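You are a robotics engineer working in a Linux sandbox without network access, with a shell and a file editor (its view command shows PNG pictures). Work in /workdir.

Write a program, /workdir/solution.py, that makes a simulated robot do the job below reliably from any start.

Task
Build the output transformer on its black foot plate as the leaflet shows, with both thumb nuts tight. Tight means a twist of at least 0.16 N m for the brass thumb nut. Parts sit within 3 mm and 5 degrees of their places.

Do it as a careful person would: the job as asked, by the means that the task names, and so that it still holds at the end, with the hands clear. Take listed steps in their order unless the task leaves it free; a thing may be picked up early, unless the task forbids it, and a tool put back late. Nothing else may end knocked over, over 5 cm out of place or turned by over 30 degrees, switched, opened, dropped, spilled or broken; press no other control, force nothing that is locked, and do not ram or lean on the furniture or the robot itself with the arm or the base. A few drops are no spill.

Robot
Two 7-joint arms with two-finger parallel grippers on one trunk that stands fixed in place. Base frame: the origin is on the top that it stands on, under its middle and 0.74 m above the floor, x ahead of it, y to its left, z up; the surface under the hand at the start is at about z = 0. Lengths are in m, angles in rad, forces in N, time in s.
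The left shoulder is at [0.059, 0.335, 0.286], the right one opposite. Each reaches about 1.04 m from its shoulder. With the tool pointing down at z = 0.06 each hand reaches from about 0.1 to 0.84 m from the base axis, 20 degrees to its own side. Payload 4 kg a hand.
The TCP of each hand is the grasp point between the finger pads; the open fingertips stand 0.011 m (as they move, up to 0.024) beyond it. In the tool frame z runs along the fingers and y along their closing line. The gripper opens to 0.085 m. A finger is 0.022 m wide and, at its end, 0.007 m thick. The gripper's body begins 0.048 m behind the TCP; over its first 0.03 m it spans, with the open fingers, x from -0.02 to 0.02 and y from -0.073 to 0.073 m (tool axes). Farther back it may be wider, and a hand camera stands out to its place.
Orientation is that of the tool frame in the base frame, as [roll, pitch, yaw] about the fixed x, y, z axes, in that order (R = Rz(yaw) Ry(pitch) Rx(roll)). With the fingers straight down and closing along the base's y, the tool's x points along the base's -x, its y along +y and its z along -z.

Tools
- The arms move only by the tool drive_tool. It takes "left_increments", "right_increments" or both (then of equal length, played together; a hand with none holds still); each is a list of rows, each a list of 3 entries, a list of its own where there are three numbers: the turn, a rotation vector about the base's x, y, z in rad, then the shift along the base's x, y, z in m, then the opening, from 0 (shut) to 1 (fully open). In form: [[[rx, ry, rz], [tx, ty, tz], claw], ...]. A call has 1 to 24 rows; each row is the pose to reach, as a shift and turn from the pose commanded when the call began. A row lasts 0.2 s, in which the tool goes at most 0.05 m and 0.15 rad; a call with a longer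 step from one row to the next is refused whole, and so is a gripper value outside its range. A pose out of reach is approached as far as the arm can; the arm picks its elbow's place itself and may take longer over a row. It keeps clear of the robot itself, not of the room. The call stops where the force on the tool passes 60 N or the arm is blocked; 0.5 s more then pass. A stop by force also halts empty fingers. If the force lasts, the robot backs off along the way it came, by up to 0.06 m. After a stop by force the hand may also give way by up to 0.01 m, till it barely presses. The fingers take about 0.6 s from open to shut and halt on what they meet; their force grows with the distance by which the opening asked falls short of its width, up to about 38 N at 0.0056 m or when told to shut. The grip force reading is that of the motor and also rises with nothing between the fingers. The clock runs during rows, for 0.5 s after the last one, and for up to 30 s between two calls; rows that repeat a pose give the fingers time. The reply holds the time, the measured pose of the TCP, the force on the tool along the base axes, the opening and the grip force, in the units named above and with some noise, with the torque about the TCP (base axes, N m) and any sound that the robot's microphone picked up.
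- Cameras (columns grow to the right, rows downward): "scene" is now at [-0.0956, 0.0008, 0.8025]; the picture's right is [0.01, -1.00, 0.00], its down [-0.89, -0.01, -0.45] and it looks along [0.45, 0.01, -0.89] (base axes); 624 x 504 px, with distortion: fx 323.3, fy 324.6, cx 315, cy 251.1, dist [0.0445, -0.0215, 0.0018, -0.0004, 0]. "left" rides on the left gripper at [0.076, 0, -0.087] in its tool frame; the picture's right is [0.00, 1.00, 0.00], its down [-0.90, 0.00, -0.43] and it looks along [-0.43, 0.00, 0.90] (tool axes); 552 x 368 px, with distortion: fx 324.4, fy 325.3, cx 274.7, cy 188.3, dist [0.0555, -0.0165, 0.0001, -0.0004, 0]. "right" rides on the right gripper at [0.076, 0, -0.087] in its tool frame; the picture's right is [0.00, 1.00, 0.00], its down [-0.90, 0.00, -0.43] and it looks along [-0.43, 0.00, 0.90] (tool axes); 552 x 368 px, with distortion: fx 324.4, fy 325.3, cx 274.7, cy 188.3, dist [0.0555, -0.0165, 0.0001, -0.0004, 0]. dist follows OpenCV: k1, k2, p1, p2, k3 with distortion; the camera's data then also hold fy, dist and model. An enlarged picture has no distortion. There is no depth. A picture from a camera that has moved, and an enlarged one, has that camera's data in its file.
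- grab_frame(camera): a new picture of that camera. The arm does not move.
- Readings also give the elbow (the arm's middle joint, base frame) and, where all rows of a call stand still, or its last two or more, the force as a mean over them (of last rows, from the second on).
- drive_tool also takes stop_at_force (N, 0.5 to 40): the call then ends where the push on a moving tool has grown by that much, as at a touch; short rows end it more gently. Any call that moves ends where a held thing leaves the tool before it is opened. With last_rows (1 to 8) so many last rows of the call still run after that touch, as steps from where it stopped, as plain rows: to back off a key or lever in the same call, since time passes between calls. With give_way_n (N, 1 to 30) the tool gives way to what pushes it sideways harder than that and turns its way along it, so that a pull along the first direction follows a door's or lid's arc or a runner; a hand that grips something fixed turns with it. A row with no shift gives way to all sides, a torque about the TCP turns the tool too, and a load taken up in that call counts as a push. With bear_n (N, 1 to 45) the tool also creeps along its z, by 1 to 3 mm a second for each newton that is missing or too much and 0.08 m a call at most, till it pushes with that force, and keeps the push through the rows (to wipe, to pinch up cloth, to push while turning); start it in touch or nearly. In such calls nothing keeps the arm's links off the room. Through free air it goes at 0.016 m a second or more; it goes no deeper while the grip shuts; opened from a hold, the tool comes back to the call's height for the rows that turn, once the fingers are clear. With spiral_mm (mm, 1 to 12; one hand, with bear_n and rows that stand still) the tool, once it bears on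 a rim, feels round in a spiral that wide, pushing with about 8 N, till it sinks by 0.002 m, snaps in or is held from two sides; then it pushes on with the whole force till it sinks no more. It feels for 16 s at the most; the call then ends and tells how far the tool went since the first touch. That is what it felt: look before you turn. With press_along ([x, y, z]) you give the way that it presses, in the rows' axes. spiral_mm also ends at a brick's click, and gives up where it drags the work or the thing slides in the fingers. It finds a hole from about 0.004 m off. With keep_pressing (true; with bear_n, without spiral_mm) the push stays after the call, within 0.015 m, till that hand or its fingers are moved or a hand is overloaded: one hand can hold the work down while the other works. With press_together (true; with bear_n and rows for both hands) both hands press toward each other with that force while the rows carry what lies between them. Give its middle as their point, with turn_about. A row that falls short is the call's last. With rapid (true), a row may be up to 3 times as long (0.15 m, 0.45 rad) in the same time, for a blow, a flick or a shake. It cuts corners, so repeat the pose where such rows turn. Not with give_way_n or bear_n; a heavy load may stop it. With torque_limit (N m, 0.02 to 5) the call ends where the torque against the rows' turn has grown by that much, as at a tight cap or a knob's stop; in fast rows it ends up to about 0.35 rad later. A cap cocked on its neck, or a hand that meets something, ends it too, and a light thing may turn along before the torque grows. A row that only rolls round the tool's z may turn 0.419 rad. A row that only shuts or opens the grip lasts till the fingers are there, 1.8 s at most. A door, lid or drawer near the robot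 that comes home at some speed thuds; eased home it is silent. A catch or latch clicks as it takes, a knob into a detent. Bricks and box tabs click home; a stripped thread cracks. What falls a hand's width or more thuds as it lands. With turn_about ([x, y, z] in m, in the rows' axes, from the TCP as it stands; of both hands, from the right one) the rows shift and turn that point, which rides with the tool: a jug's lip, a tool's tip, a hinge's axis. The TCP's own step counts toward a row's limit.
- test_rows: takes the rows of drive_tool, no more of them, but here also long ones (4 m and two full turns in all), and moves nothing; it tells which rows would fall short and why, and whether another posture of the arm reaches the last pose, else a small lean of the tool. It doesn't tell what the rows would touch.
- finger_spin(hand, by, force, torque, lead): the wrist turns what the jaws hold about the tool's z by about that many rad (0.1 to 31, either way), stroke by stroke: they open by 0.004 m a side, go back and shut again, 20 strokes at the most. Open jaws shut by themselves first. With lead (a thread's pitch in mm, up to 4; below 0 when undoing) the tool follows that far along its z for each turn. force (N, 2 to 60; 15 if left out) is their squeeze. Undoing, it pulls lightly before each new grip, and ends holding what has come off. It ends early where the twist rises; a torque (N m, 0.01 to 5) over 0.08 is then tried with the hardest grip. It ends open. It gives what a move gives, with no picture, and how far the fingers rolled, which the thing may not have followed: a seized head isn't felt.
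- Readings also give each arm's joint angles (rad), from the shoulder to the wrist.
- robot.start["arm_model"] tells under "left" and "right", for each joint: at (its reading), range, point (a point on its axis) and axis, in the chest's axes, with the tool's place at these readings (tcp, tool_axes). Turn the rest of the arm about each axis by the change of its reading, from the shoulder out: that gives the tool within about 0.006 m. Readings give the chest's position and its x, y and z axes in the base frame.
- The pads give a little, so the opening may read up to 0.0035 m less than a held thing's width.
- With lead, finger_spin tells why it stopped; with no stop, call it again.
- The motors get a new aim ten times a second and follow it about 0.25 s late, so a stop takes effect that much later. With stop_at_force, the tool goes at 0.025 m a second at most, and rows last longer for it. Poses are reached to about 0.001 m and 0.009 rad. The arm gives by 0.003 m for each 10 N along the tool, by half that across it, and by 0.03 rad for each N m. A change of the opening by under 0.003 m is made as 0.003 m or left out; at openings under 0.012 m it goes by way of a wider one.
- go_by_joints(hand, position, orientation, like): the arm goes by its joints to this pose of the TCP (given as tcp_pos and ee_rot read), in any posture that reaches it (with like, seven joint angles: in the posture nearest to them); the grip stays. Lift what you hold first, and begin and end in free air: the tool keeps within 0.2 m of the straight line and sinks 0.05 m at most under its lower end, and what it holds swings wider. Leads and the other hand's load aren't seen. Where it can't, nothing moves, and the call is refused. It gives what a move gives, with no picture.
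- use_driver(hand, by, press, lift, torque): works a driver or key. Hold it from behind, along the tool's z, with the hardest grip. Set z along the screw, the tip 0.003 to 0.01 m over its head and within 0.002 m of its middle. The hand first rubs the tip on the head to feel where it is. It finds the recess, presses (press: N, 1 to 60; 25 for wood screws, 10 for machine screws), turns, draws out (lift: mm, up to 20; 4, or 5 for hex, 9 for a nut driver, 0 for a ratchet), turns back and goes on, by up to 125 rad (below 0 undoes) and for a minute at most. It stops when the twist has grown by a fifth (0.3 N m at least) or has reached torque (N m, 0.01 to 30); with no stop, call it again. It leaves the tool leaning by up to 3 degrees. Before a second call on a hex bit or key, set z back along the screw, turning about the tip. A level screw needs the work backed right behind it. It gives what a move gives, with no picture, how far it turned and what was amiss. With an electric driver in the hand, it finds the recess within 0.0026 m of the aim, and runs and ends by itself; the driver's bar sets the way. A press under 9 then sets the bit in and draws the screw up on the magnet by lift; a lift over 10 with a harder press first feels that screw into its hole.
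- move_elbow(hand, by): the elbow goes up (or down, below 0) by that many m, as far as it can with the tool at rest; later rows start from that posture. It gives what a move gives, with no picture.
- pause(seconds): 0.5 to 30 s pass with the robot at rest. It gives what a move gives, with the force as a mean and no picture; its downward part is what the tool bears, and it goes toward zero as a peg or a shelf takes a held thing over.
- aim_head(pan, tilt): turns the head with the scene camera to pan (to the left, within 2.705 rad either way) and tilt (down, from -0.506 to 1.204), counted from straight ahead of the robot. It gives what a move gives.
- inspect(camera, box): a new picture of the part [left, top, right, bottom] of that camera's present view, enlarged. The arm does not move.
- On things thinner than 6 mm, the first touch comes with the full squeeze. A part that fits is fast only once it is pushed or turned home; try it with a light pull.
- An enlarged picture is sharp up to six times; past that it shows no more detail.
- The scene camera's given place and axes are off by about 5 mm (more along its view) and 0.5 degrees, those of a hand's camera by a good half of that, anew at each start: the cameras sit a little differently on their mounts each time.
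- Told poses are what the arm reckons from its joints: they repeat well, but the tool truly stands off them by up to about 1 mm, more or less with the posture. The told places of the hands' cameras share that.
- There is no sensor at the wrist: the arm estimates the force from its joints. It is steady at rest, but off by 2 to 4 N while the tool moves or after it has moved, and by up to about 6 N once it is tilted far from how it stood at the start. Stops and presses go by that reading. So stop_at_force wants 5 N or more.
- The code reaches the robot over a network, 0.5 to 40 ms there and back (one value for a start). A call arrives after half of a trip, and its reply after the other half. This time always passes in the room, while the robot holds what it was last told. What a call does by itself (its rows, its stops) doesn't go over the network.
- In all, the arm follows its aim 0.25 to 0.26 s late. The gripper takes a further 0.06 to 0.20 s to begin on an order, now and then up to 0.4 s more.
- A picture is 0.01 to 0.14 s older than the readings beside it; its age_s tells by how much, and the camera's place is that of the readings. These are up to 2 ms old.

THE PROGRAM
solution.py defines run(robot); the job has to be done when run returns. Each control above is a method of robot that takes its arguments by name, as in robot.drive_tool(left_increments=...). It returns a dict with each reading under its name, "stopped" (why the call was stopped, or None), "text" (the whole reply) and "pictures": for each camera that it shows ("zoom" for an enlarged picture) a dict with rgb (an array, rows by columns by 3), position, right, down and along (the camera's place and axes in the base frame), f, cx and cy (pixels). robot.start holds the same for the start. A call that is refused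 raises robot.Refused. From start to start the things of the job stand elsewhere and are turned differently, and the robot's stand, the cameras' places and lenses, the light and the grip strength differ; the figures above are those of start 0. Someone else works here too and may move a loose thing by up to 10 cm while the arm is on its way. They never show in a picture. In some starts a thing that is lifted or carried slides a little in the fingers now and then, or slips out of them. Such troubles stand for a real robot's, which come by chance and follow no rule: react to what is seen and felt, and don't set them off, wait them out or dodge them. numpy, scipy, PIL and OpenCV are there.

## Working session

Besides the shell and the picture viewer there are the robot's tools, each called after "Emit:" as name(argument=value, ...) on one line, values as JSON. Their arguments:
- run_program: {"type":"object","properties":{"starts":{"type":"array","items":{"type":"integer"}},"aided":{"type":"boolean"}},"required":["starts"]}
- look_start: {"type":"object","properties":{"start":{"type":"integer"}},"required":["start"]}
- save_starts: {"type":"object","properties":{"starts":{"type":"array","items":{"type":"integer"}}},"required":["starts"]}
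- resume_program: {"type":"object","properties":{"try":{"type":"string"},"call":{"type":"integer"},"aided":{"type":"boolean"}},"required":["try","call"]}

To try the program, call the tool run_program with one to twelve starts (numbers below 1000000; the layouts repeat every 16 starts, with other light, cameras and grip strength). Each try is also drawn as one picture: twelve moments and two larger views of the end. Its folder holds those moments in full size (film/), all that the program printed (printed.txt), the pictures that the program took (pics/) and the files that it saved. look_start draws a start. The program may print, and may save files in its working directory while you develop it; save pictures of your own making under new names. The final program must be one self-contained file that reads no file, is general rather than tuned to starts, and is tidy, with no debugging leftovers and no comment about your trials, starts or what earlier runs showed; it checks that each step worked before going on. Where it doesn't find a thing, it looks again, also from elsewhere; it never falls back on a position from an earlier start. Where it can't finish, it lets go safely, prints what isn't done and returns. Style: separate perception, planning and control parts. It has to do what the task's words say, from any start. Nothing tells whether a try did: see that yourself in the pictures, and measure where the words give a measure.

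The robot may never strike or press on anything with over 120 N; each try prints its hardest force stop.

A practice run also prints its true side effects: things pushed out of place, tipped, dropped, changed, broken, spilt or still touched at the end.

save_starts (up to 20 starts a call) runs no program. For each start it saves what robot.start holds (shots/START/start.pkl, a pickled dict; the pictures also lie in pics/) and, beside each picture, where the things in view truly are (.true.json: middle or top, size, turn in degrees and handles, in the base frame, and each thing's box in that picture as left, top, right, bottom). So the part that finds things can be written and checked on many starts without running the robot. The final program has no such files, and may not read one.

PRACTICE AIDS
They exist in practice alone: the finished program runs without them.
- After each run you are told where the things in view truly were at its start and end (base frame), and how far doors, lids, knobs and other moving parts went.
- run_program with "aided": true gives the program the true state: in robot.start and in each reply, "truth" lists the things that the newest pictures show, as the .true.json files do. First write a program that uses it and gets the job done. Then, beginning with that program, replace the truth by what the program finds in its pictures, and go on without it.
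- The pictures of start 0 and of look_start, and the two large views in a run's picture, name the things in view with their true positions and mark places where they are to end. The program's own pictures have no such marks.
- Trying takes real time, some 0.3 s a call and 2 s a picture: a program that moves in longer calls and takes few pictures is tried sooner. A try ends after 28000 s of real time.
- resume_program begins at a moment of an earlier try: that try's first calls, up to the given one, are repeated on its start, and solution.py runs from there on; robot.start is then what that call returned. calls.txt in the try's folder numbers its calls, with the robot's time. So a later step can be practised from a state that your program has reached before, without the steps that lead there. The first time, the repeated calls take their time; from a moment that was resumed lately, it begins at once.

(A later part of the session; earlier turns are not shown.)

```bash
cd /workdir && cat src/35_world.py src/37_survey.py
```

```text
# ======================================================================================
# Perception: where the parts are
# ======================================================================================

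LOOSE = spread(0.01, 0.006, 0.15, 0.2)
HELD = np.array([4 * MM, 1.2 * MM, 2 * MM, 0.015, 0.1, 0.015])
SURE, LIKELY = 0.7, 0.5


class Thing:
    """Something with a place, and the room to be left round it."""

    def __init__(self, shape, T, margin=0.0):
        self.shape, self.T, self.margin = shape, T, margin


class Part(Thing):
    def __init__(self, kind, T):
        super().__init__(kind.shape, T, 1.5 * MM)
        self.kind = kind


class World:
    """What has been seen of the bench. The foot plate comes first among the things that are built."""

    def __init__(self, shoulders):
        self.table, self.mast = Thing(TABLE, pose()), Thing(MAST, pose(), 0.015)
        self.bases = [Thing(ARM_BASE, pose(shoulder * [1, 1, 0]), 0.015) for shoulder in shoulders]
        self.board = self.foot = self.clutter = None
        self.surfaces, self.furniture = [self.table], [self.mast]
        self.leaflets, self.stands, self.loose, self.built, self.decoys = [], [], [], [], []

    def furnish(self, board, leaflets):
        self.board, self.clutter = Thing(BOARD, board), Thing(BEYOND_MAT, board)
        self.surfaces = [self.table, self.board]
        self.stands = [Thing(shape, board @ T) for _, shape, T in STANDS]
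        self.leaflets = [Thing(LEAFLET, T, 4 * MM) for T in leaflets]
        self.furniture = [self.mast, self.clutter, Thing(WALL, board, 0.02), *self.leaflets]

    def things(self, besides=None):
        everything = self.surfaces + self.furniture + self.bases + self.stands + self.built + self.loose
        return [thing for thing in everything if thing is not besides]

    def blockers(self, besides=None):
        return [(thing.shape, thing.T) for thing in self.built + self.loose if thing is not besides]

    def missing(self):
        """How many parts of each kind are neither built in nor known to lie anywhere."""
        known = collections.Counter(part.kind for part in self.built[1:] + self.loose)
        return collections.Counter(step.kind for step in STEPS) - known

    def past_board(self, point):
        """How far a point lies beyond the board's rim (negative on the board), and the way outward there."""
        local = apply(inverse(self.board.T), point)
        beyond = np.abs(local[:2]) - BOARD.high[:2]
        axis = int(beyond.argmax())
        return float(beyond[axis]), self.board.T[:3, axis] * math.copysign(1, local[axis])

    def floor(self, point):
        """The height of the level surface under a point."""
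        tops = [s.shape.high[2] for s in self.stands if s.shape.solids[0].side_distance(apply(inverse(s.T), point)) < 0]
        return max(tops, default=BOARD_TOP * MM if self.past_board(point)[0] < 0 else 0.0)


@functools.cache
def attitudes(kind, thoroughness):
    """Orientations to look for: 0 upright, 1 every way in which the part can lie level, 2 any way at all."""
    rests = [rest for rest, _ in kind.rests[:None if thoroughness else 1]]
    step = np.clip(4.5 * MM / kind.shape.reach, 0.06, 0.3) * (1.5 if thoroughness == 2 else 1)
    if thoroughness == 2:
        ups = unit(grid(*[[-1, -0.4, 0, 0.4, 1]] * 3))
        rests = [swing(up + 1e-6 * EX, EZ) for up in ups if norm(up) > 0.5]
    found = []
    for rest in rests:
        alike = np.array([rest @ S[:3, :3] for S in kind.symmetries])
        if all((alike[:, 2] @ other[2]).max() < 0.95 for other, _ in found):
            period = 2 * math.pi / (np.abs(alike[:, 2] - rest[2]).max(axis=1) < 0.01).sum()
            found.append((rest, np.arange(0, period, step) if period > 1 else [0.0]))
    return [rot(EZ * spin) @ rest for rest, spins in found for spin in spins]


def lying(kind, R, point, floor):
    return pose([*point[:2], floor + kind.height(R)], R)


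def resting_poses(kind, point, world):
    """Ways in which a part with its middle over that point can lie: level, or aslant on the board's rim."""
    beyond, outward = world.past_board(point)
    poses = []
    for R in attitudes(kind, 1):
        reach = float((kind.shape.skin @ R.T @ outward).max())
        floors = {world.floor(point)} | ({0.0, BOARD_TOP * MM} if abs(beyond) < reach else set())
        poses += [lying(kind, R, point, floor) for floor in floors]
        if -0.01 < beyond < reach + 0.01:
            for run in (1.8 * reach, 1.0 * reach):
                poses.append(lying(kind, rot(np.cross(EZ, outward) * math.asin(min(BOARD_TOP * MM / run, 0.8))) @ R, point, 0))
    return poses


def merit(kind, fit, view):
    """A fit's quality, lessened where little of the part shows or its colour is wrong."""
    shown = len(outline(view, kind.shape, fit.T)[0]) / max(1, len(outline(view, kind.shape, fit.T, use_blockers=False)[0]))
    points = apply(fit.T, kind.shape.inside)
    colours = view.colours(points[~view.blocked(points)])
    colours = colours[colours.max(axis=1) < GLARE]
    wrong = stray(np.median(colours, axis=0), kind.colour) - 1 if len(colours) > 0.1 * len(points) else 0.0
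    return fit.quality * min(1.0, shown / 0.6) - 0.5 * max(0.0, wrong)


def levelled(kind, fit, views, world):
    """The fit again with the part lying level, if the pictures allow that."""
    up = fit.T[2, :3]
    axis = np.eye(3)[np.abs(up).argmax()]
    if kind.turned and not axis[2]:
        axis = unit(up * [1, 1, 0])
    R = swing(fit.T[:3, :3] @ axis * np.sign(axis @ up), EZ) @ fit.T[:3, :3]
    if angle_between(R[2], up) > 0.05 + 1.5 * MM / kind.shape.reach:
        return fit
    height = world.floor(fit.T[:3, 3]) + kind.height(R)
    lift = 0.7 * MM if abs(height - fit.T[2, 3]) < 0.025 * views[0].depth(fit.T[:3, 3]) else 6 * MM
    level = pose(views[0].on_plane(views[0].project(fit.T[:3, 3]), height) if lift < MM else fit.T[:3, 3], R)
    again = refine(kind.shape, level, views, spread(5 * MM, lift, 0.003, 0.1), 1.5 * MM)
    return again if again.quality > fit.quality - 0.06 else fit


def follow(kind, T, views, world, reach=0.015):
    """Find a part near where it was last seen; the newest picture comes first. None if it isn't there."""
    best, best_merit = None, LIKELY
    for guesses in (lambda: [nudged(T, np.r_[0, 0, 0, EZ * a]) for a in (0, -0.1, 0.1)],
                    lambda: resting_poses(kind, T[:3, 3], world),
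                    lambda: [pose(T[:3, 3], R) for R in attitudes(kind, 2)]):
        fit = locate(kind.shape, guesses(), views, LOOSE, reach, keep=5, colour=kind.colour)
        if fit is not None and merit(kind, fit, views[0]) > best_merit:
            best, best_merit = fit, merit(kind, fit, views[0]) + 0.02
        if best_merit > SURE:
            break
    if best is not None:
        best = levelled(kind, best, views, world)
        best.T = kind.nearest(best.T, T)
    return best


def find_in_hand(kind, expected, views):
    """Find a held part in pictures reckoned in the tool's frame. It may have slid or swung between the pads."""
    best = refine(kind.shape, expected, views, HELD, 2.0 * MM)
    if best.quality < SURE:
        pivot = pose(EZ * (fingertip(kind.size[1]) - 4 * MM))
        guesses = [shifted(pivot @ turn(EY * a) @ inverse(pivot) @ expected, EZ * z * MM)
                   for a in np.radians(np.arange(-48, 49, 4)) for z in (-3, 0, 3, 6, 10)]
        other = locate(kind.shape, guesses, views, HELD, 0.012, keep=6)
        best = other if other is not None and other.quality > best.quality + 0.03 else best
    return best


def fit_against(part, base, views):
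    """Fit a part with each camera set right by a known thing beside it, which makes heights exact."""
    settled = []
    for view in views:
        view = copy.copy(view)
        seen = refine(base.shape, base.T, [view.without([(part.shape, part.T)])], spread(3 * MM, 0.01 * MM, 1e-4, 0.01))
        view.camera, view.slop = shifted(view.camera, base.T[:3, 3] - seen.T[:3, 3]), 0.02 * MM
        settled.append(view)
    guesses = [shifted(part.T, EZ * z * MM) for z in (-3, 0, 3, 6)]
    return locate(part.shape, guesses, settled, spread(2 * MM, 5 * MM, 0.03, 0.02), 5 * MM)


# ======================================================================================
# Perception: searching the bench
# ======================================================================================

BENCH = spread(0.02, 0.02, 0.02, 0.05)


def find_board(view):
    places = grid(np.arange(0.2, 0.56, 0.07), np.arange(-0.35, 0.36, 0.07), np.arange(-0.3, 0.31, 0.05) - math.pi / 2)
    fit = locate(BOARD, [pose([x, y, 0], rot(EZ * a)) for x, y, a in places], [view],
                 spread(0.02, 0.006, 0.01, 0.05), 0.04, 0.006, 10, 0.003)
    return fit.T if fit is not None and fit.quality > LIKELY else None


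def find_leaflets(view, board):
    """The leaflets that lean behind the board and beside it."""
    fits = []
    for x in np.arange(-0.75, 0.2, 0.15):
        guesses = [board @ pose([x, 0.16, LEAFLET_FOOT], rot(EZ * a) @ rot(EX * LEAFLET_LEAN)) for a in np.arange(-0.3, 0.31, 0.03)]
        fits.append(locate(LEAFLET, guesses, [view], np.array([0.02, 0.02, 0.002, 0.01, 0.01, 0.05]), 0.09, 0.006, 2, 0.003))
    found = []
    for fit in sorted(filter(None, fits), key=lambda fit: -fit.quality):
        if fit.quality > 0.6 and all(norm(fit.T[:3, 3] - T[:3, 3]) > 0.35 for T in found):
            found.append(fit.T)
    return found


def find_foot(view, expected, reach):
    guesses = [nudged(expected, np.r_[EZ * z, EZ * a]) for z in (-0.006, 0, 0.006) for a in (-0.03, 0, 0.03)]
    fit = locate(FOOT, guesses, [view], BENCH, reach, keep=3, finest=0.5 * MM)
    return fit if fit is not None and fit.quality > LIKELY else None


class Patch:
    """A level rectangle of the bench, given by its frame and half its sides."""

    def __init__(self, T, half):
        self.T, self.half = T, np.array(half)
        self.middle = T[:3, 3]
        self.corners = apply(T, grid(SIDES, SIDES, [0]) * [*half, 0])

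    def split(self, columns, rows):
        half = self.half / [columns, rows]
        middles = (2 * grid(range(columns), range(rows)) + 1) * half - self.half
        return [Patch(self.T @ pose([x, y, 0]), half) for x, y in middles]


def spot(kind, view, window, world, thoroughness):
    """The likeliest poses of a part within a small patch, each with a score."""
    floors = {world.floor(point) for point in (window.middle, *window.corners)} - {stand.shape.high[2] for stand in world.stands}
    floor = np.mean(list(floors or [BOARD_TOP * MM]))
    guesses = [lying(kind, R, window.middle, floor) for R in attitudes(kind, thoroughness)]
    cell = np.clip(kind.shape.reach / 16, 1.2 * MM, 2.5 * MM)
    return search(view, kind.shape, guesses, window.half.max() + 0.008, cell, 2, kind.colour)


def pick_out(sights, world, thoroughness, least):
    """Add missing parts to the world from views, each given with the windows to be searched in it."""
    known = world.blockers() + [(thing.shape, thing.T) for thing in (world.mast, *world.bases, *world.leaflets)]
    sights = [(view.without(known), windows) for view, windows in sights]
    candidates = []
    for kind, count in world.missing().items():
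        leads = sorted(((score, T, view) for view, windows in sights for window in windows
                        for score, T in spot(kind, view, window, world, thoroughness)), key=lambda lead: -lead[0])
        tried = []
        for _, T, view in leads:
            if len(tried) < 2 * count + 8 and sum(norm(T[:3, 3] - p) < kind.size[1] / 2 for p in tried) < 2:
                tried.append(T[:3, 3])
                on_floor = view.on_plane(view.project(T[:3, 3]), world.floor(T[:3, 3]) + kind.height(T[:3, :3]))
                fit = levelled(kind, refine(kind.shape, pose(on_floor, T[:3, :3]), [view], spread(0.01, 0.003, 0.15, 0.2), 4 * MM), [view], world)
                candidates.append((merit(kind, fit, view), Part(kind, fit.T)))
    admit(candidates, world, least)


def admit(candidates, world, least):
    """Add the best of these parts to the world, as far as they are missing and their places are free."""
    for worth, part in sorted(candidates, key=lambda item: -item[0]):
        others = world.built + world.loose
        if worth > least and world.missing()[part.kind] and not any(overlaps(part, other) for other in others):
            world.loose.append(part)


def overlaps(part, other):
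    """Whether a part would have to lie inside another thing, or in its very place."""
    inside = other.shape.distance(apply(inverse(other.T) @ part.T, part.shape.inside)) < 0
    return inside.mean() > 0.15 or (other.shape is part.shape and norm(part.T[:3, 3] - other.T[:3, 3]) < part.kind.size[2] / 2)
```

```bash
cd /workdir && cat dev/common.py dev/surv.py dev/par.sh dev/hook.py build.sh; cat /tmp/n.py
```

```text
import glob,pickle,time,sys
for f in sorted(glob.glob('/workdir/src/*.py')): exec(compile(open(f).read(),f,'exec'))
np.set_printoptions(precision=2,suppress=True,linewidth=190)
RUNS={s:f'/workdir/runs/{"007" if s in(4,8) else "008"}_start{s}' for s in(0,1,3,4,6,7,8,10,11,14)}
def load(s): return pickle.load(open(RUNS[s]+'/log.pkl','rb'))
def draw(view,items,crop=None,w=400):
    im=np.clip(view.rgb,0,255).astype(np.uint8); allp=[]
    pts=[(outline(view,sh,T)[1],c) for sh,T,c in items]
    x0=y0=0; s=w/im.shape[1]
    if crop and pts and len(pts[0][0]):
        p=pts[0][0]; c=(p.min(0)+p.max(0))/2; r=max((p.max(0)-p.min(0)).max()*crop/2,20); x0,y0=c[0]-r,c[1]-r*.75; s=w/2/r
    im=cv2.warpAffine(im,np.array([[s,0,-x0*s],[0,s,-y0*s]]),(w,int(w*.75)),flags=cv2.INTER_CUBIC)
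    for p,c in pts:
        for u in p: cv2.circle(im,tuple(np.round((u-[x0,y0])*s*16).astype(int).tolist()),10,c,-1,cv2.LINE_AA,4)
    return im
def label(im,t,y=12): cv2.putText(im,t,(2,y),0,.42,(0,0,0),3); cv2.putText(im,t,(2,y),0,.42,(255,255,255),1); return im
def sheet(ims,cols,name='/tmp/a.png'):
    ims=list(ims)
    while len(ims)%cols: ims.append(ims[0]*0)
    cv2.imwrite(name,np.vstack([np.hstack(ims[i:i+cols]) for i in range(0,len(ims),cols)])[...,::-1])
MAG=(255,0,255);GRN=(0,255,0)
NAMES = {'brass thumb nut': NUT, 'brown terminal board': TERMINAL, 'ceramic spacer': SPACER, 'core bar': BAR, 'insulating washer': WASHER,
         'red coil': RED_COIL, 'yellow coil': YELLOW_COIL, 'steel clamp': CLAMP, 'three-legged core': CORE}
def true_parts(d):
    out=[]
    for t in d['truth']:
        if t['name'] in NAMES:
            k=NAMES[t['name']]; p=np.array(t['centre'])+EZ*{CLAMP:0.003,TERMINAL:-0.003}.get(k,0)
            if not any(k is o[0] and norm(p-o[1][:3,3])<0.004 for o in out): out.append((k,pose(p,rot(EZ*math.radians(t['yaw']))),t.get('tilt',0)))
    return out
import json
def pic(run,n):
    f=glob.glob(f'/workdir/runs/{run}*/pics/{n:03d}_*.json')[0]; j=json.load(open(f)); j['rgb']=cv2.imread(f[:-5]+'.png')[...,::-1]; return j
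exec(open('/workdir/dev/common.py').read())
ims=[]
for s in [int(a) for a in sys.argv[1:]] or RUNS:
    d=load(s); B=pose(d['B'],rot(EZ*-np.pi/2)); L=d['log']; t=time.time()
    for tag in('wide0','wide'):
        v=View([l for l in L if l['tag']==tag][0]['pic']); b=find_board(v); print(s,tag,None if b is None else difference(b,B)*1e3,end=' ')
    fb=refine(BOARD,B,[v],BENCH,0.015,0.003); C=B@inverse(fb.T); v.camera=C@v.camera
    lf=find_leaflets(v,B); print([ (apply(inverse(B),T[:3,3])*1e3).round() for T in lf],'%.1fs'%(time.time()-t))
    w=World(np.array([[.059,.335,.286],[.059,-.335,.286]])); w.furnish(B,lf); w.foot=Thing(FOOT,B@FOOT_POCKET); w.built.append(w.foot)
    tiles=[View(l['pic']) for l in L if l['tag']=='tile']
    for x in tiles: x.camera=C@x.camera
    wins=Patch(B@pose([0,-.075,0]),(.42,.345)).split(9,6); sights=[(x,[]) for x in tiles]
    for win in wins:
        i=np.argmin([np.abs((x.project(win.middle)-x.size/2)/x.size).max() for x in tiles]); sights[i][1].append(win)
    for th in (0,0,1):
        t=time.time(); m=dict(w.missing())
        if m: pick_out(sights,w,th,SURE); print('  pass',th,'%.1fs'%(time.time()-t),'missing',{k.name:n for k,n in w.missing().items()})
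    tp=true_parts(d)
    for p in w.loose:
        e=min([(norm(p.T[:3,3]-T[:3,3]),tilt) for k,T,tilt in tp if k is p.kind]+[(9,0)])
        if e[0]>0.004 or abs(math.degrees(math.acos(min(1,abs(p.T[2,2]))))-min(e[1],180-e[1]))>6: print('   off',p.kind.name,p.T[:3,3]*1e3,'%.1f mm'%(e[0]*1e3),'tilt %.0f true %d'%(math.degrees(math.acos(min(1,p.T[2,2]))),e[1]))
    for k,T,tilt in tp:
        if not any(p.kind is k and norm(p.T[:3,3]-T[:3,3])<0.015 for p in w.loose): print('   not found',k.name,T[:3,3]*1e3,tilt)
export OMP_NUM_THREADS=1; (timeout 550 python -u $1 0 1 3 4 6 > /tmp/o1 2>&1 & timeout 550 python -u $1 7 8 10 11 14 > /tmp/o2 2>&1; wait); cat /tmp/o1 /tmp/o2


# ---- development hooks (not part of the final program)
import pickle, time, traceback, os
np.set_printoptions(precision=2, suppress=True, linewidth=200)
DEV = dict(n=0, fits=[], t0=time.time(), link=None, truth={})
def _draw(view, shape, T, text):
    w = 480; s = w / view.rgb.shape[1]
    im = cv2.resize(np.clip(view.rgb, 0, 255).astype(np.uint8), None, fx=s, fy=s, interpolation=cv2.INTER_AREA)
    if T is not None:
        for u in outline(view, shape, T)[1]:
            cv2.circle(im, tuple(np.round(((u + .5) * s - .5) * 16).astype(int).tolist()), 10, (255, 0, 255), -1, cv2.LINE_AA, 4)
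    cv2.putText(im, text, (2, 12), 0, .42, (0, 0, 0), 3); cv2.putText(im, text, (2, 12), 0, .42, (255, 255, 255), 1)
    os.makedirs('fits', exist_ok=True); cv2.imwrite('fits/%03d.jpg' % DEV['n'], im[..., ::-1]); DEV['n'] += 1
import builtins
def say(*a):
    with open('log.txt', 'a') as f: builtins.print('%6.1f' % DEV['link'].readings['t'], *a, file=f)
def print(*a, **k):
    say(*a)
    if not str(a[0]).startswith(' '): builtins.print(*[str(x)[:110] for x in a])
_depth = [0]
def _wrap_fit(name, get):
    f = globals()[name]
    def g(*a, **k):
        _depth[0] += 1; t = time.time()
        try: r = f(*a, **k)
        finally: _depth[0] -= 1
        if not _depth[0]:
            shape, T0, views = get(a)
            n0 = DEV['n']
            for v in views[:4]: _draw(v, shape, T0 if r is None else r.T, '%d %s q%.2f' % (DEV['n'], name, -1 if r is None else r.quality))
            if r is None: say('  ', name, '#%d' % n0, None)
            else: say('  ', name, '#%d' % n0, 'q%.2f n%d' % (r.quality, r.count), 'at', r.T[:3, 3] * 1e3, 'moved', difference(r.T, T0) * 1e3, '%.1fs' % (time.time() - t))
        return r
    globals()[name] = g
_wrap_fit('refine', lambda a: (a[0], a[1], a[2]))
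_wrap_fit('locate', lambda a: (a[0], a[1][len(a[1]) // 2], a[2]))
_wrap_fit('follow', lambda a: (a[0].shape, a[1], a[2][:1]))
_wrap_fit('find_in_hand', lambda a: (a[0].shape, a[1], a[2]))
_call = Link.call
def _logged(self, name, **k):
    DEV['link'] = self; DEV['calls'] = DEV.get('calls', 0) + 1
    r = _call(self, name, **k)
    for t in r.get('truth', []): DEV['truth'][(t['name'], tuple(t['centre']))] = t
    if name in ('drive_tool', 'go_by_joints', 'finger_spin'):
        h = k.get('hand') or ('left' if 'left_increments' in k else 'right')
        opts = {a: b for a, b in k.items() if a in ('stop_at_force', 'bear_n', 'spiral_mm')}
        if r['stopped'] or opts or VERBOSE:
            say('     [%d]' % DEV['calls'], name, h[0], opts or '', np.array(r[h + '_tcp_pos']) * 1e3, 'F', r[h + '_ft_force'], 'w', r[h + '_grip_width'], 'q3 %.2f' % r[h + '_joint angles'][2], r['stopped'] or '')
    return r
Link.call = _logged
_plan = Planner.plan
def _plan_logged(self, part, goals, lean, shunned=()):
    t = time.time(); g = _plan(self, part, goals, lean, shunned)
    say('   plan', part.kind.name, len(goals), None if g is None else (g.arm.side, 'cost %.2f' % g.cost, 'tilt %.0f' % math.degrees(tilt_of(g.tool)), 'yaw %.0f' % math.degrees(heading(g.tool)), 'open %.0f' % (g.opening * 1e3), (inverse(g.tool) @ part.T)[:3, 3] * 1e3), '%.1fs' % (time.time() - t))
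    return g
Planner.plan = _plan_logged
_init = Setback.__init__
def _setback(self, *a):
    _init(self, *a); say('!! SETBACK', *a)
Setback.__init__ = _setback
VERBOSE = False
_CONST = {n: v for n, v in list(globals().items()) if isinstance(v, (Kind, Shape))}
class _P(pickle.Pickler):
    def persistent_id(self, o):
        if isinstance(o, (Kind, Shape)):
            for n, v in _CONST.items():
                if v is o: return ('c', n)
                if isinstance(v, Kind) and v.shape is o: return ('s', n)
        if o is DEV['link'].robot: return ('robot', '')
        if isinstance(o, type) and globals().get(o.__name__) is o and o.__module__ == Kind.__module__: return ('t', o.__name__)
class _U(pickle.Unpickler):
    def persistent_load(self, k):
        return DEV['robot'] if k[0] == 'robot' else globals()[k[1]].shape if k[0] == 's' else globals()[k[1]]
def save_state(b, tag):
    with open('state_%s_%d.pkl' % (tag, DEV['calls']), 'wb') as f: _P(f).dump(b)
def load_state(robot, path):
    DEV['robot'] = robot; b = _U(open(path, 'rb')).load(); DEV['link'] = b.link
    return b
#!/bin/bash
# build.sh [extra files]: concatenates src/*.py (and extras) into solution.py
cd /workdir; cat src/*.py "$@" > solution.py; python -m py_compile solution.py && wc -l solution.py
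exec(open('/workdir/dev/surv.py').read().split('ims=[]')[0])
s=int(sys.argv[1]); d=load(s); B=pose(d['B'],rot(EZ*-np.pi/2)); L=d['log']
v=View([l for l in L if l['tag']=='wide'][0]['pic']); fb=refine(BOARD,B,[v],BENCH,0.015,0.003); C=B@inverse(fb.T)
w=World(); w.furnish(B,[]); w.foot=Thing(FOOT,B@FOOT_POCKET); w.built.append(w.foot)
tiles=[View(l['pic']) for l in L if l['tag']=='tile']
for x in tiles: x.camera=C@x.camera
tiles=[x.without(w.blockers()) for x in tiles]
wins=Patch(B@pose([0,-.075,0]),(.42,.345)).split(9,6); sights=[(x,[]) for x in tiles]
for win in wins:
    i=np.argmin([np.abs((x.project(win.middle)-x.size/2)/x.size).max() for x in tiles]); sights[i][1].append(win)
for kind in (CORE,BAR,CLAMP,TERMINAL):
    leads = sorted(((score, T, view) for view, windows in sights for window in windows for score, T in spot(kind, view, window, w, 0)), key=lambda lead: -lead[0])
    tp=[T for k,T,_ in true_parts(d) if k is kind][0]
    print(kind.name,tp[:3,3]*1e3,[(round(sc,2),(T[:2,3]*1e3).round().tolist()) for sc,T,_ in leads[:8]])
    for x in tiles:
        if x.frames(x.project(tp[:3,3])):
            f=locate(kind.shape,[tp],[x],LOOSE,0.01,0.002); print('   true',round(search(x,kind.shape,[tp],0.01,0.0025)[0][0],2),round(f.quality,2),round(merit(kind,f,x),2))
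ims=[]
for x in tiles:
    im=np.clip(x.rgb,0,255).astype(np.uint8); ims.append(cv2.resize(im,(400,320)))
for x in tiles:
    m,_=x.edge_maps(0.0025*1400); ims.append(cv2.cvtColor(cv2.resize(np.clip(m.max(0)*500,0,255).astype(np.uint8),(400,320)),cv2.COLOR_GRAY2RGB))
sheet([ims[i] for i in (0,1,2,6,3,4,5,9)],4)
```

```bash
cd /workdir && cat src/40_kinematics.py src/45_planner.py src/50_arm.py
```

```text
# ======================================================================================
# Planning
# ======================================================================================

class Chain:
    """One arm's kinematics. Postures keep the elbow straight up, away from walls and leaflets."""

    def __init__(self, model, chest):
        self.home = np.array(model["at"])
        self.low, self.high = np.array(model["range"]).T
        self.points = apply(chest, model["point"])
        self.axes = unit(np.array(model["axis"]) @ chest[:3, :3].T)
        self.tool = chest @ pose(model["tcp"], Rotation.from_matrix(np.array(model["tool_axes"]).T).as_matrix())
        self.shoulder = self.points[1]
        self.upper_arm = norm(self.points[3] - self.points[1])
        self.forearm = norm(self.points[5] - self.points[3])
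        self.hand = norm(self.tool[:3, 3] - self.points[5])

    def forward(self, q):
        """The tool's pose, and a point and the axis of each joint."""
        turns = Rotation.from_rotvec(self.axes * (q - self.home)[:, None]).as_matrix()
        R, p = np.eye(3), np.zeros(3)
        points, axes = np.empty((7, 3)), np.empty((7, 3))
        for i in range(7):
            points[i], axes[i] = R @ self.points[i] + p, R @ self.axes[i]
            R = R @ turns[i]
            p = points[i] - R @ self.points[i]
        return pose(p, R) @ self.tool, points, axes

    def solve(self, tool, seed=None):
        """Joint angles for a pose of the tool, or None where it is out of reach."""
        q = self.first_guess(tool) if seed is None else np.array(seed)
        if q is None:
            return None
        free = [0, 1, 3, 4, 5, 6]
        for _ in range(25):
            reached, points, axes = self.forward(q)
            error = difference(tool, reached) * [1, 1, 1, 0.3, 0.3, 0.3]
            if norm(error) < 2e-4:
                if seed is None:
                    q = (q + math.pi) % (2 * math.pi) - math.pi
                return q if self.slack(q) > 0 else None
            J = np.hstack([np.cross(axes, reached[:3, 3] - points), 0.3 * axes])[free].T
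            step = np.linalg.solve(J.T @ J + 1e-5 * np.eye(6), J.T @ error)
            q[free] += step * min(1.0, 0.5 / np.abs(step).max())
        return None

    def first_guess(self, tool):
        wrist = tool[:3, 3] - self.hand * tool[:3, 2] - self.shoulder
        a, b, c = self.upper_arm, self.forearm, norm(wrist)
        if not 0.2 < c < a + b:
            return None
        bend = math.acos((c * c - a * a - b * b) / (2 * a * b))
        lean = angle_between(wrist, EZ) - math.acos((a * a + c * c - b * b) / (2 * a * c))
        q = np.array([math.atan2(wrist[1], wrist[0]) * self.axes[0, 2], lean, 0, bend, 0, math.pi - lean - bend, 0])
        reached, _, axes = self.forward(q)
        x = swing(tool[:3, 2], reached[:3, 2]) @ tool[:3, 0]
        q[6] = math.atan2(np.cross(reached[:3, 0], x) @ axes[6], reached[:3, 0] @ x)
        return q

    def slack(self, q):
        """How far the posture is from the nearest joint limit or from a stretched elbow."""
        margins = np.minimum(q - self.low, self.high - q) - [0.05, 0.05, 0.05, 0.03, 0.05, 0.05, 0.1]
        return float(min(margins.min(), q[3] - 0.3))


TRAVEL_HEIGHT = 0.142  # of the lowest point of hand and load: over the studs and their nuts
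READY = 0.06           # how far behind a grip the hand stops to look
FINGER_ROOM, PALM_ROOM, LINK_RADIUS = 1.0 * MM, 5 * MM, 0.055
RELEASE = 6 * MM       # how much wider than a part the jaws open to let go of it
STEEPEST = 1.1


def tool_down(yaw, lean=0.0):
    return rot(EZ * yaw) @ np.diag([-1.0, 1.0, -1.0]) @ rot(EY * lean)


def backed_off(tool, distance):
    return shifted(tool, -distance * tool[:3, 2])


def aloft(tool, opening, load=None):
    """The tool's pose raised, if need be, to the height at which it travels."""
    shapes = [(fingers(opening), tool), (PALM, tool)] + ([(load.shape, tool @ load.T)] if load else [])
    lowest = min(apply(T, shape.skin)[:, 2].min() for shape, T in shapes)
    return shifted(tool, EZ * max(0.0, TRAVEL_HEIGHT - lowest))


class Grip:
    """A way to take a part: the arm, its tool's pose, the part's width there and how far the jaws open."""

    def __init__(self, arm, tool, width, opening, cost):
        self.arm, self.tool, self.width, self.opening, self.cost = arm, tool, width, opening, cost


class Placing:
    """A way to put a held part down: its pose there, and how far above that the fingers must let go."""

    def __init__(self, T, drop, cost):
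        self.T, self.drop, self.cost = T, drop, cost


class Planner:
    """Chooses grips, places and routes that are within reach and clear of everything known."""

    def __init__(self, world, arms):
        self.world, self.arms = world, arms

    def hand_clear(self, tool, opening, besides=None, load=None, extra=0.0):
        shapes = [(fingers(opening), tool, FINGER_ROOM), (PALM, tool, PALM_ROOM)]
        if load:
            shapes.append((load.shape, tool @ load.T, FINGER_ROOM))
        return not any(collide(shape, T, thing.shape, thing.T,
                               room + thing.margin + (0 if thing in self.world.surfaces else extra))
                       for thing in self.world.things(besides) for shape, T, room in shapes)

    def links_clear(self, arm, joints):
        _, points, _ = arm.chain.forward(joints)
        shares = np.linspace(0, 1, 9)[:, None]
        links = np.vstack([points[1] + shares[3:] * (points[3] - points[1]), points[3] + shares * (points[5] - points[3])])
        other = self.arms[1 - self.arms.index(arm)]
        if np.linalg.norm(links[:, None] - other.parked_points, axis=2).min() < LINK_RADIUS + 0.1:
            return False
        return not any(thing.shape.touches(apply(inverse(thing.T), links), LINK_RADIUS + thing.margin)
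                       for thing in self.world.furniture)

    def posture(self, arm, *tools):
        """Joint angles for the first pose, if the arm can pass through all of them; else None."""
        first = joints = arm.chain.solve(tools[0])
        for tool in tools[1:]:
            joints = None if joints is None else arm.chain.solve(tool, joints)
        if joints is None or not (self.links_clear(arm, first) and self.links_clear(arm, joints)):
            return None
        return first

    def effort(self, arm, start, joints):
        """A cost for a long way and for a posture near the arm's limits."""
        return 0.08 * np.abs(joints - start).max() + 2 * max(0.0, 0.25 - arm.chain.slack(joints))

    def line_clear(self, start, end, opening, besides=None, load=None):
        count = math.ceil(norm(end[:3, 3] - start[:3, 3]) / 0.015)
        return all(self.hand_clear(shifted(start, (end[:3, 3] - start[:3, 3]) * (i + 1) / count), opening, besides, load)
                   for i in range(count))

    def plan(self, part, goals, lean, shunned=()):
        """The best grip from which the part can be put at one of the goals, or None."""
        best = None
        for cost, R, width in sorted(self.orientations(part, goals, lean), key=lambda item: item[0]):
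            if best and cost + 0.15 >= best.cost:
                break
            for arm in self.arms:
                if any(g.arm is arm and norm(rotvec(g.tool[:3, :3].T @ R)) < 0.2 for g in shunned):
                    continue
                for grip, joints in itertools.islice(self.grips(arm, part, R, width), 3):
                    grip.cost += cost
                    if best and grip.cost >= best.cost:
                        break
                    placing = self.placing(arm, joints, part, inverse(grip.tool) @ part.T, width, goals, lean, 6)
                    if placing:
                        grip.cost += placing.cost
                        best = grip if best is None or grip.cost < best.cost else best
                        break
        return best

    @staticmethod
    def orientations(part, goals, lean):
        """The tool's orientations with the pads flat on the part, each with a cost for leaning and the width."""
        kind, R = part.kind, part.T[:3, :3]
        downs = np.unique(np.round([-(goal @ S)[2, :3] for goal in goals for S in kind.symmetries], 3), axis=0)
        if kind.turned:
            across = np.cross(EZ, R[:, 2]) if abs(R[2, 2]) < 0.995 else np.cross(EX, R[:, 2])
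            closings = [(rot(R[:, 2] * a) @ unit(across), kind.size[1]) for a in np.radians(np.arange(0, 360, 15))]
        else:
            closings = [(s * R @ axis, kind.size @ axis) for axis in kind.closings for s in SIDES]
        for y, width in closings:
            square = R[:, 2] if abs(R[:, 2] @ y) < 0.5 else R[:, 1]
            for angle in np.radians(np.arange(0, 360, 7.5)):
                z = rot(y * angle) @ square
                taking, giving = angle_between(z, -EZ), math.acos(np.clip((downs @ (R.T @ z)).max(), -1, 1))
                if taking < STEEPEST and giving < lean:
                    yield 1.5 * taking ** 2 + 1.5 * giving ** 2 + 2 * giving, np.column_stack([np.cross(y, z), y, z]), width

    def grips(self, arm, part, R, width):
        """Grips in that orientation that are clear and within reach, the deepest and most central first."""
        kind = part.kind
        middle = pose(part.T[:3, 3] - R[:, 2] * (fingertip(width) - kind.depths[0]), R)
        ready = backed_off(middle, READY)
        joints = self.posture(arm, aloft(ready, FULL_OPENING), ready, middle)
        if joints is None or not self.hand_clear(ready, width, part):
            return
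        options = [(0.2 * k + abs(x) * 50 + c, depth, x, min(width + gap, FULL_OPENING), extra)
                   for k, depth in enumerate(kind.depths) for x in np.array([0, -4, 4, -8, 8]) * MM
                   for gap, extra, c in ((12 * MM, 5 * MM, 0), (10 * MM, 0, 0.4), (5 * MM, 0, 1.0))]
        for cost, depth, x, opening, extra in sorted(options):
            tool = shifted(middle, R[:, 2] * (depth - kind.depths[0]) + R[:, 0] * x)
            if not (self.hand_clear(tool, width, part) and self.hand_clear(tool, opening, part, extra=extra)):
                continue
            ready = backed_off(tool, READY)
            if (self.line_clear(tool, ready, opening, part) and self.line_clear(ready, aloft(ready, opening), opening, part)
                    and self.line_clear(tool, aloft(tool, width), width, part)):
                yield Grip(arm, tool, width, opening, cost + self.effort(arm, arm.joints, joints)), joints

    def placing(self, arm, joints, part, hold, width, goals, lean, most_drop=9):
        """The best way to put a part, held like that, at one of the goals; or None."""
        options = []
        for T in (goal @ S for goal in goals for S in part.kind.symmetries):
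            tool = T @ inverse(hold)
            guess = arm.chain.first_guess(tool) if tilt_of(tool) < lean else None
            if guess is not None:
                options.append((self.effort(arm, joints, guess) + 3 * tilt_of(tool) ** 2, T, tool))
        for cost, T, tool in sorted(options, key=lambda item: item[0])[:24]:
            high = aloft(tool, width, Thing(part.shape, hold))
            reached = self.posture(arm, high, tool)
            if reached is None or arm.chain.slack(reached) < 0.08:
                continue
            for drop in np.arange(most_drop + 1) * MM:
                low = shifted(tool, EZ * drop)
                if self.hand_clear(low, width, part) and self.hand_clear(low, width + RELEASE, part):
                    if self.line_clear(low, high, width + RELEASE, part):
                        return Placing(T, drop, cost + 30 * drop)
                    break
        return None

    def resting_places(self, part):
        """Poses on free, level spots in front of both arms, in which the part lies nearer to upright."""
        kind, world = part.kind, self.world
        spots = []
        for spot in grid(np.arange(0.15, 0.5, 0.02), np.arange(-0.2, 0.21, 0.02), [0.0]):
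            spot[2] = world.floor(spot)
            rooms = [thing.shape.distance(apply(inverse(thing.T), spot + EZ * z)) - thing.margin
                     for thing in world.things(part) if thing not in world.surfaces for z in (0.01, 0.06)]
            room = min(min(rooms), abs(world.past_board(spot)[0]) + 0.02) - kind.shape.reach
            if room > 0.022:
                spots.append((min(room, 0.06) - 0.1 * norm(spot[:2] - [0.3, 0]), spot))
        chosen = []
        for _, spot in sorted(spots, key=lambda item: -item[0]):
            if len(chosen) < 3 and all(norm(spot - other) > 0.07 for other in chosen):
                chosen.append(spot)
        wanted = max(0, kind.turns_left(part.T) - 1)
        spins = [0.0] if kind.turned else np.arange(0, 2 * math.pi, math.pi / 4)
        return [pose(spot + EZ * kind.height(rest), rot(EZ * spin) @ rest)
                for spot in chosen for rest, turns in kind.rests if turns == wanted for spin in spins]

    def route(self, arm, tool):
        """Postures that take the arm to a pose without touching anything, the last being the goal; or None."""
        start, goal = arm.joints, arm.chain.solve(tool)
        if goal is None:
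            return None
        for rise, pull in ((0, 0), (0.04, 0), (0.04, 0.08), (0.1, 0.04), (0.18, 0.06), (0.26, 0.1)):
            for vias in ([(start + goal) / 2], [start, goal]) if rise else ([],):
                path = [start] + [self.raised(arm, q, rise, pull) for q in vias] + [goal]
                if all(q is not None for q in path) and all(self.sweep_clear(arm, a, b) for a, b in zip(path, path[1:])):
                    return path[1:]
        return None

    @staticmethod
    def raised(arm, joints, rise, pull):
        tool = arm.chain.forward(joints)[0]
        inward = (arm.chain.shoulder - tool[:3, 3]) * [1, 1, 0]
        return arm.chain.solve(shifted(tool, EZ * rise + unit(inward) * np.clip(norm(inward) - 0.3, 0, pull)), joints)

    def sweep_clear(self, arm, start, end):
        length = np.abs(end - start) @ [0.6, 0.6, 0.4, 0.5, 0.3, 0.3, 0.1]
        for share in np.linspace(0, 1, math.ceil(length / 0.02) + 1)[1:-1]:
            joints = start + share * (end - start)
            extra = min(0.012, 0.15 * length * min(share, 1 - share) - 0.004)
            if not (self.links_clear(arm, joints)
                    and self.hand_clear(arm.chain.forward(joints)[0], arm.opening, load=arm.load, extra=extra)):
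                return False
        return True

    def vantage(self, arm, point, distance, yaws, lean=0.0):
        """The handiest clear pose from which the arm's camera sees a point from that far; or None."""
        options = []
        for yaw in yaws:
            R = tool_down(yaw, lean)
            sight = arm.mount[:3, 3] + distance * unit([-0.35, 0, 1])
            tool = aloft(pose(point - R @ sight, R), arm.opening)
            joints = self.posture(arm, tool)
            if joints is not None and self.hand_clear(tool, arm.opening, extra=0.015):
                options.append((self.effort(arm, arm.joints, joints), tool))
        return min(options, key=lambda item: item[0])[1] if options else None


# ======================================================================================
# Control: the robot's arms and cameras
# ======================================================================================

ROW_TIME, MOST_ROWS = 0.2, 24


class Setback(Exception):
    """Something went wrong that another attempt may put right."""


class Link:
    """The robot and its latest readings."""

    def __init__(self, robot):
        self.robot, self.readings = robot, robot.start

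    def call(self, name, **arguments):
        try:
            reply = getattr(self.robot, name)(**arguments)
        except self.robot.Refused as refusal:
            raise Setback(f"{name} was refused: {refusal}") from refusal
        if "left_tcp_pos" in reply:
            self.readings = reply
        return reply

    def enlarge(self, camera, wide, points, margin):
        """A picture of that part of a camera's wide view which holds the points."""
        pixels = wide.project(points)
        middle = (pixels.min(axis=0) + pixels.max(axis=0)) / 2
        extent = np.ptp(pixels, axis=0) + 2 * margin * wide.scale(points.mean(axis=0))
        half = np.clip((extent / wide.size).max(), 1 / 6, 1) * wide.size / 2
        middle = np.clip(middle, half, wide.size - half)
        box = np.round(np.r_[middle - half, middle + half]).astype(int).tolist()
        return self.call("inspect", camera=camera, box=box)["pictures"]["zoom"]


class Arm:
    """One arm with its hand and camera."""

    def __init__(self, link, side):
        self.link, self.side = link, side
        start = link.robot.start
        self.chain = Chain(start["arm_model"][side], pose(start["chest position"], np.array(start["chest axes"]).T))
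        self.wide = View(start["pictures"][side])
        self.mount = inverse(self.tool) @ self.wide.camera
        self.correction = np.eye(4)
        self.claw, self.load, self.parked = 1.0, None, False
        self.parking = np.array([0.1 * self.chain.axes[0, 2], -0.2, 0, 1.45, 0, 1.2, 0])
        tool, points, _ = self.chain.forward(self.parking)
        self.parked_points = np.vstack([np.linspace(a, b, 6) for a, b in
                                        itertools.pairwise([points[1], points[3], points[5], tool[:3, 3]])])

    def reading(self, name):
        return self.link.readings[f"{self.side}_{name}"]

    @property
    def tool(self):
        return pose(self.reading("tcp_pos"), Rotation.from_euler("xyz", self.reading("ee_rot")).as_matrix())

    @property
    def joints(self):
        return np.array(self.reading("joint angles"))

    @property
    def opening(self):
        return self.reading("grip_width")

    def drive(self, steps, **options):
        """Play steps (shift and turn from where the call begins); returns why it stopped, if it did."""
        rows = [[step[3:].tolist(), step[:3].tolist(), self.claw] for step in steps]
        self.parked = False
        return self.link.call("drive_tool", **{f"{self.side}_increments": rows}, **options)["stopped"]

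    def glide(self, target, speed=0.16, **options):
        """Go in a straight line, easing in and out; returns why it stopped short, if it did."""
        step = difference(target, self.tool)
        count = max(1, math.ceil(max(norm(step[:3]) / speed, norm(step[3:]) / 0.4) / ROW_TIME))
        paces = np.ones(count) if options or count < 3 else np.r_[0.5, np.ones(count - 1), 0.5]
        shares, count = np.r_[0, np.cumsum(paces)] / paces.sum(), len(paces)
        for first in range(0, count, MOST_ROWS):
            stopped = self.drive([step * (s - shares[first]) for s in shares[first + 1:first + 1 + MOST_ROWS]], **options)
            if stopped:
                return stopped
        return None

    def move(self, target, speed=0.16):
        """Glide through free air."""
        stopped = self.glide(target, speed)
        if stopped or norm(difference(target, self.tool)[:3]) > 4 * MM:
            raise Setback(f"the {self.side} arm stopped short: {stopped}")

    def swing_to(self, joints, tool=None):
        """Go by the joints, in stages where the arm swings far round its base."""
        start = self.joints
        count = max(1, math.ceil(abs(joints[0] - start[0]) / 1.1))
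        self.parked = False
        for i in range(1, count + 1):
            like = start + (joints - start) * i / count
            T = tool if i == count and tool is not None else self.chain.forward(like)[0]
            stopped = self.link.call("go_by_joints", hand=self.side, position=T[:3, 3].tolist(), like=like.tolist(),
                                     orientation=Rotation.from_matrix(T[:3, :3]).as_euler("xyz").tolist())["stopped"]
            if stopped:
                raise Setback(f"the {self.side} arm stopped short: {stopped}")

    def set_jaws(self, opening):
        self.claw = min(1.0, opening / FULL_OPENING)
        self.drive([np.zeros(6)])

    def look(self, points, margin, blockers=()):
        """An enlarged view of the points, with the hand and its load among what may hide them."""
        tool = self.tool
        self.wide.camera = tool @ self.mount @ self.correction
        picture = self.link.enlarge(self.side, self.wide, np.atleast_2d(points), margin)
        return View(picture, self.correction, [*blockers, (fingers(self.opening), tool)])
```

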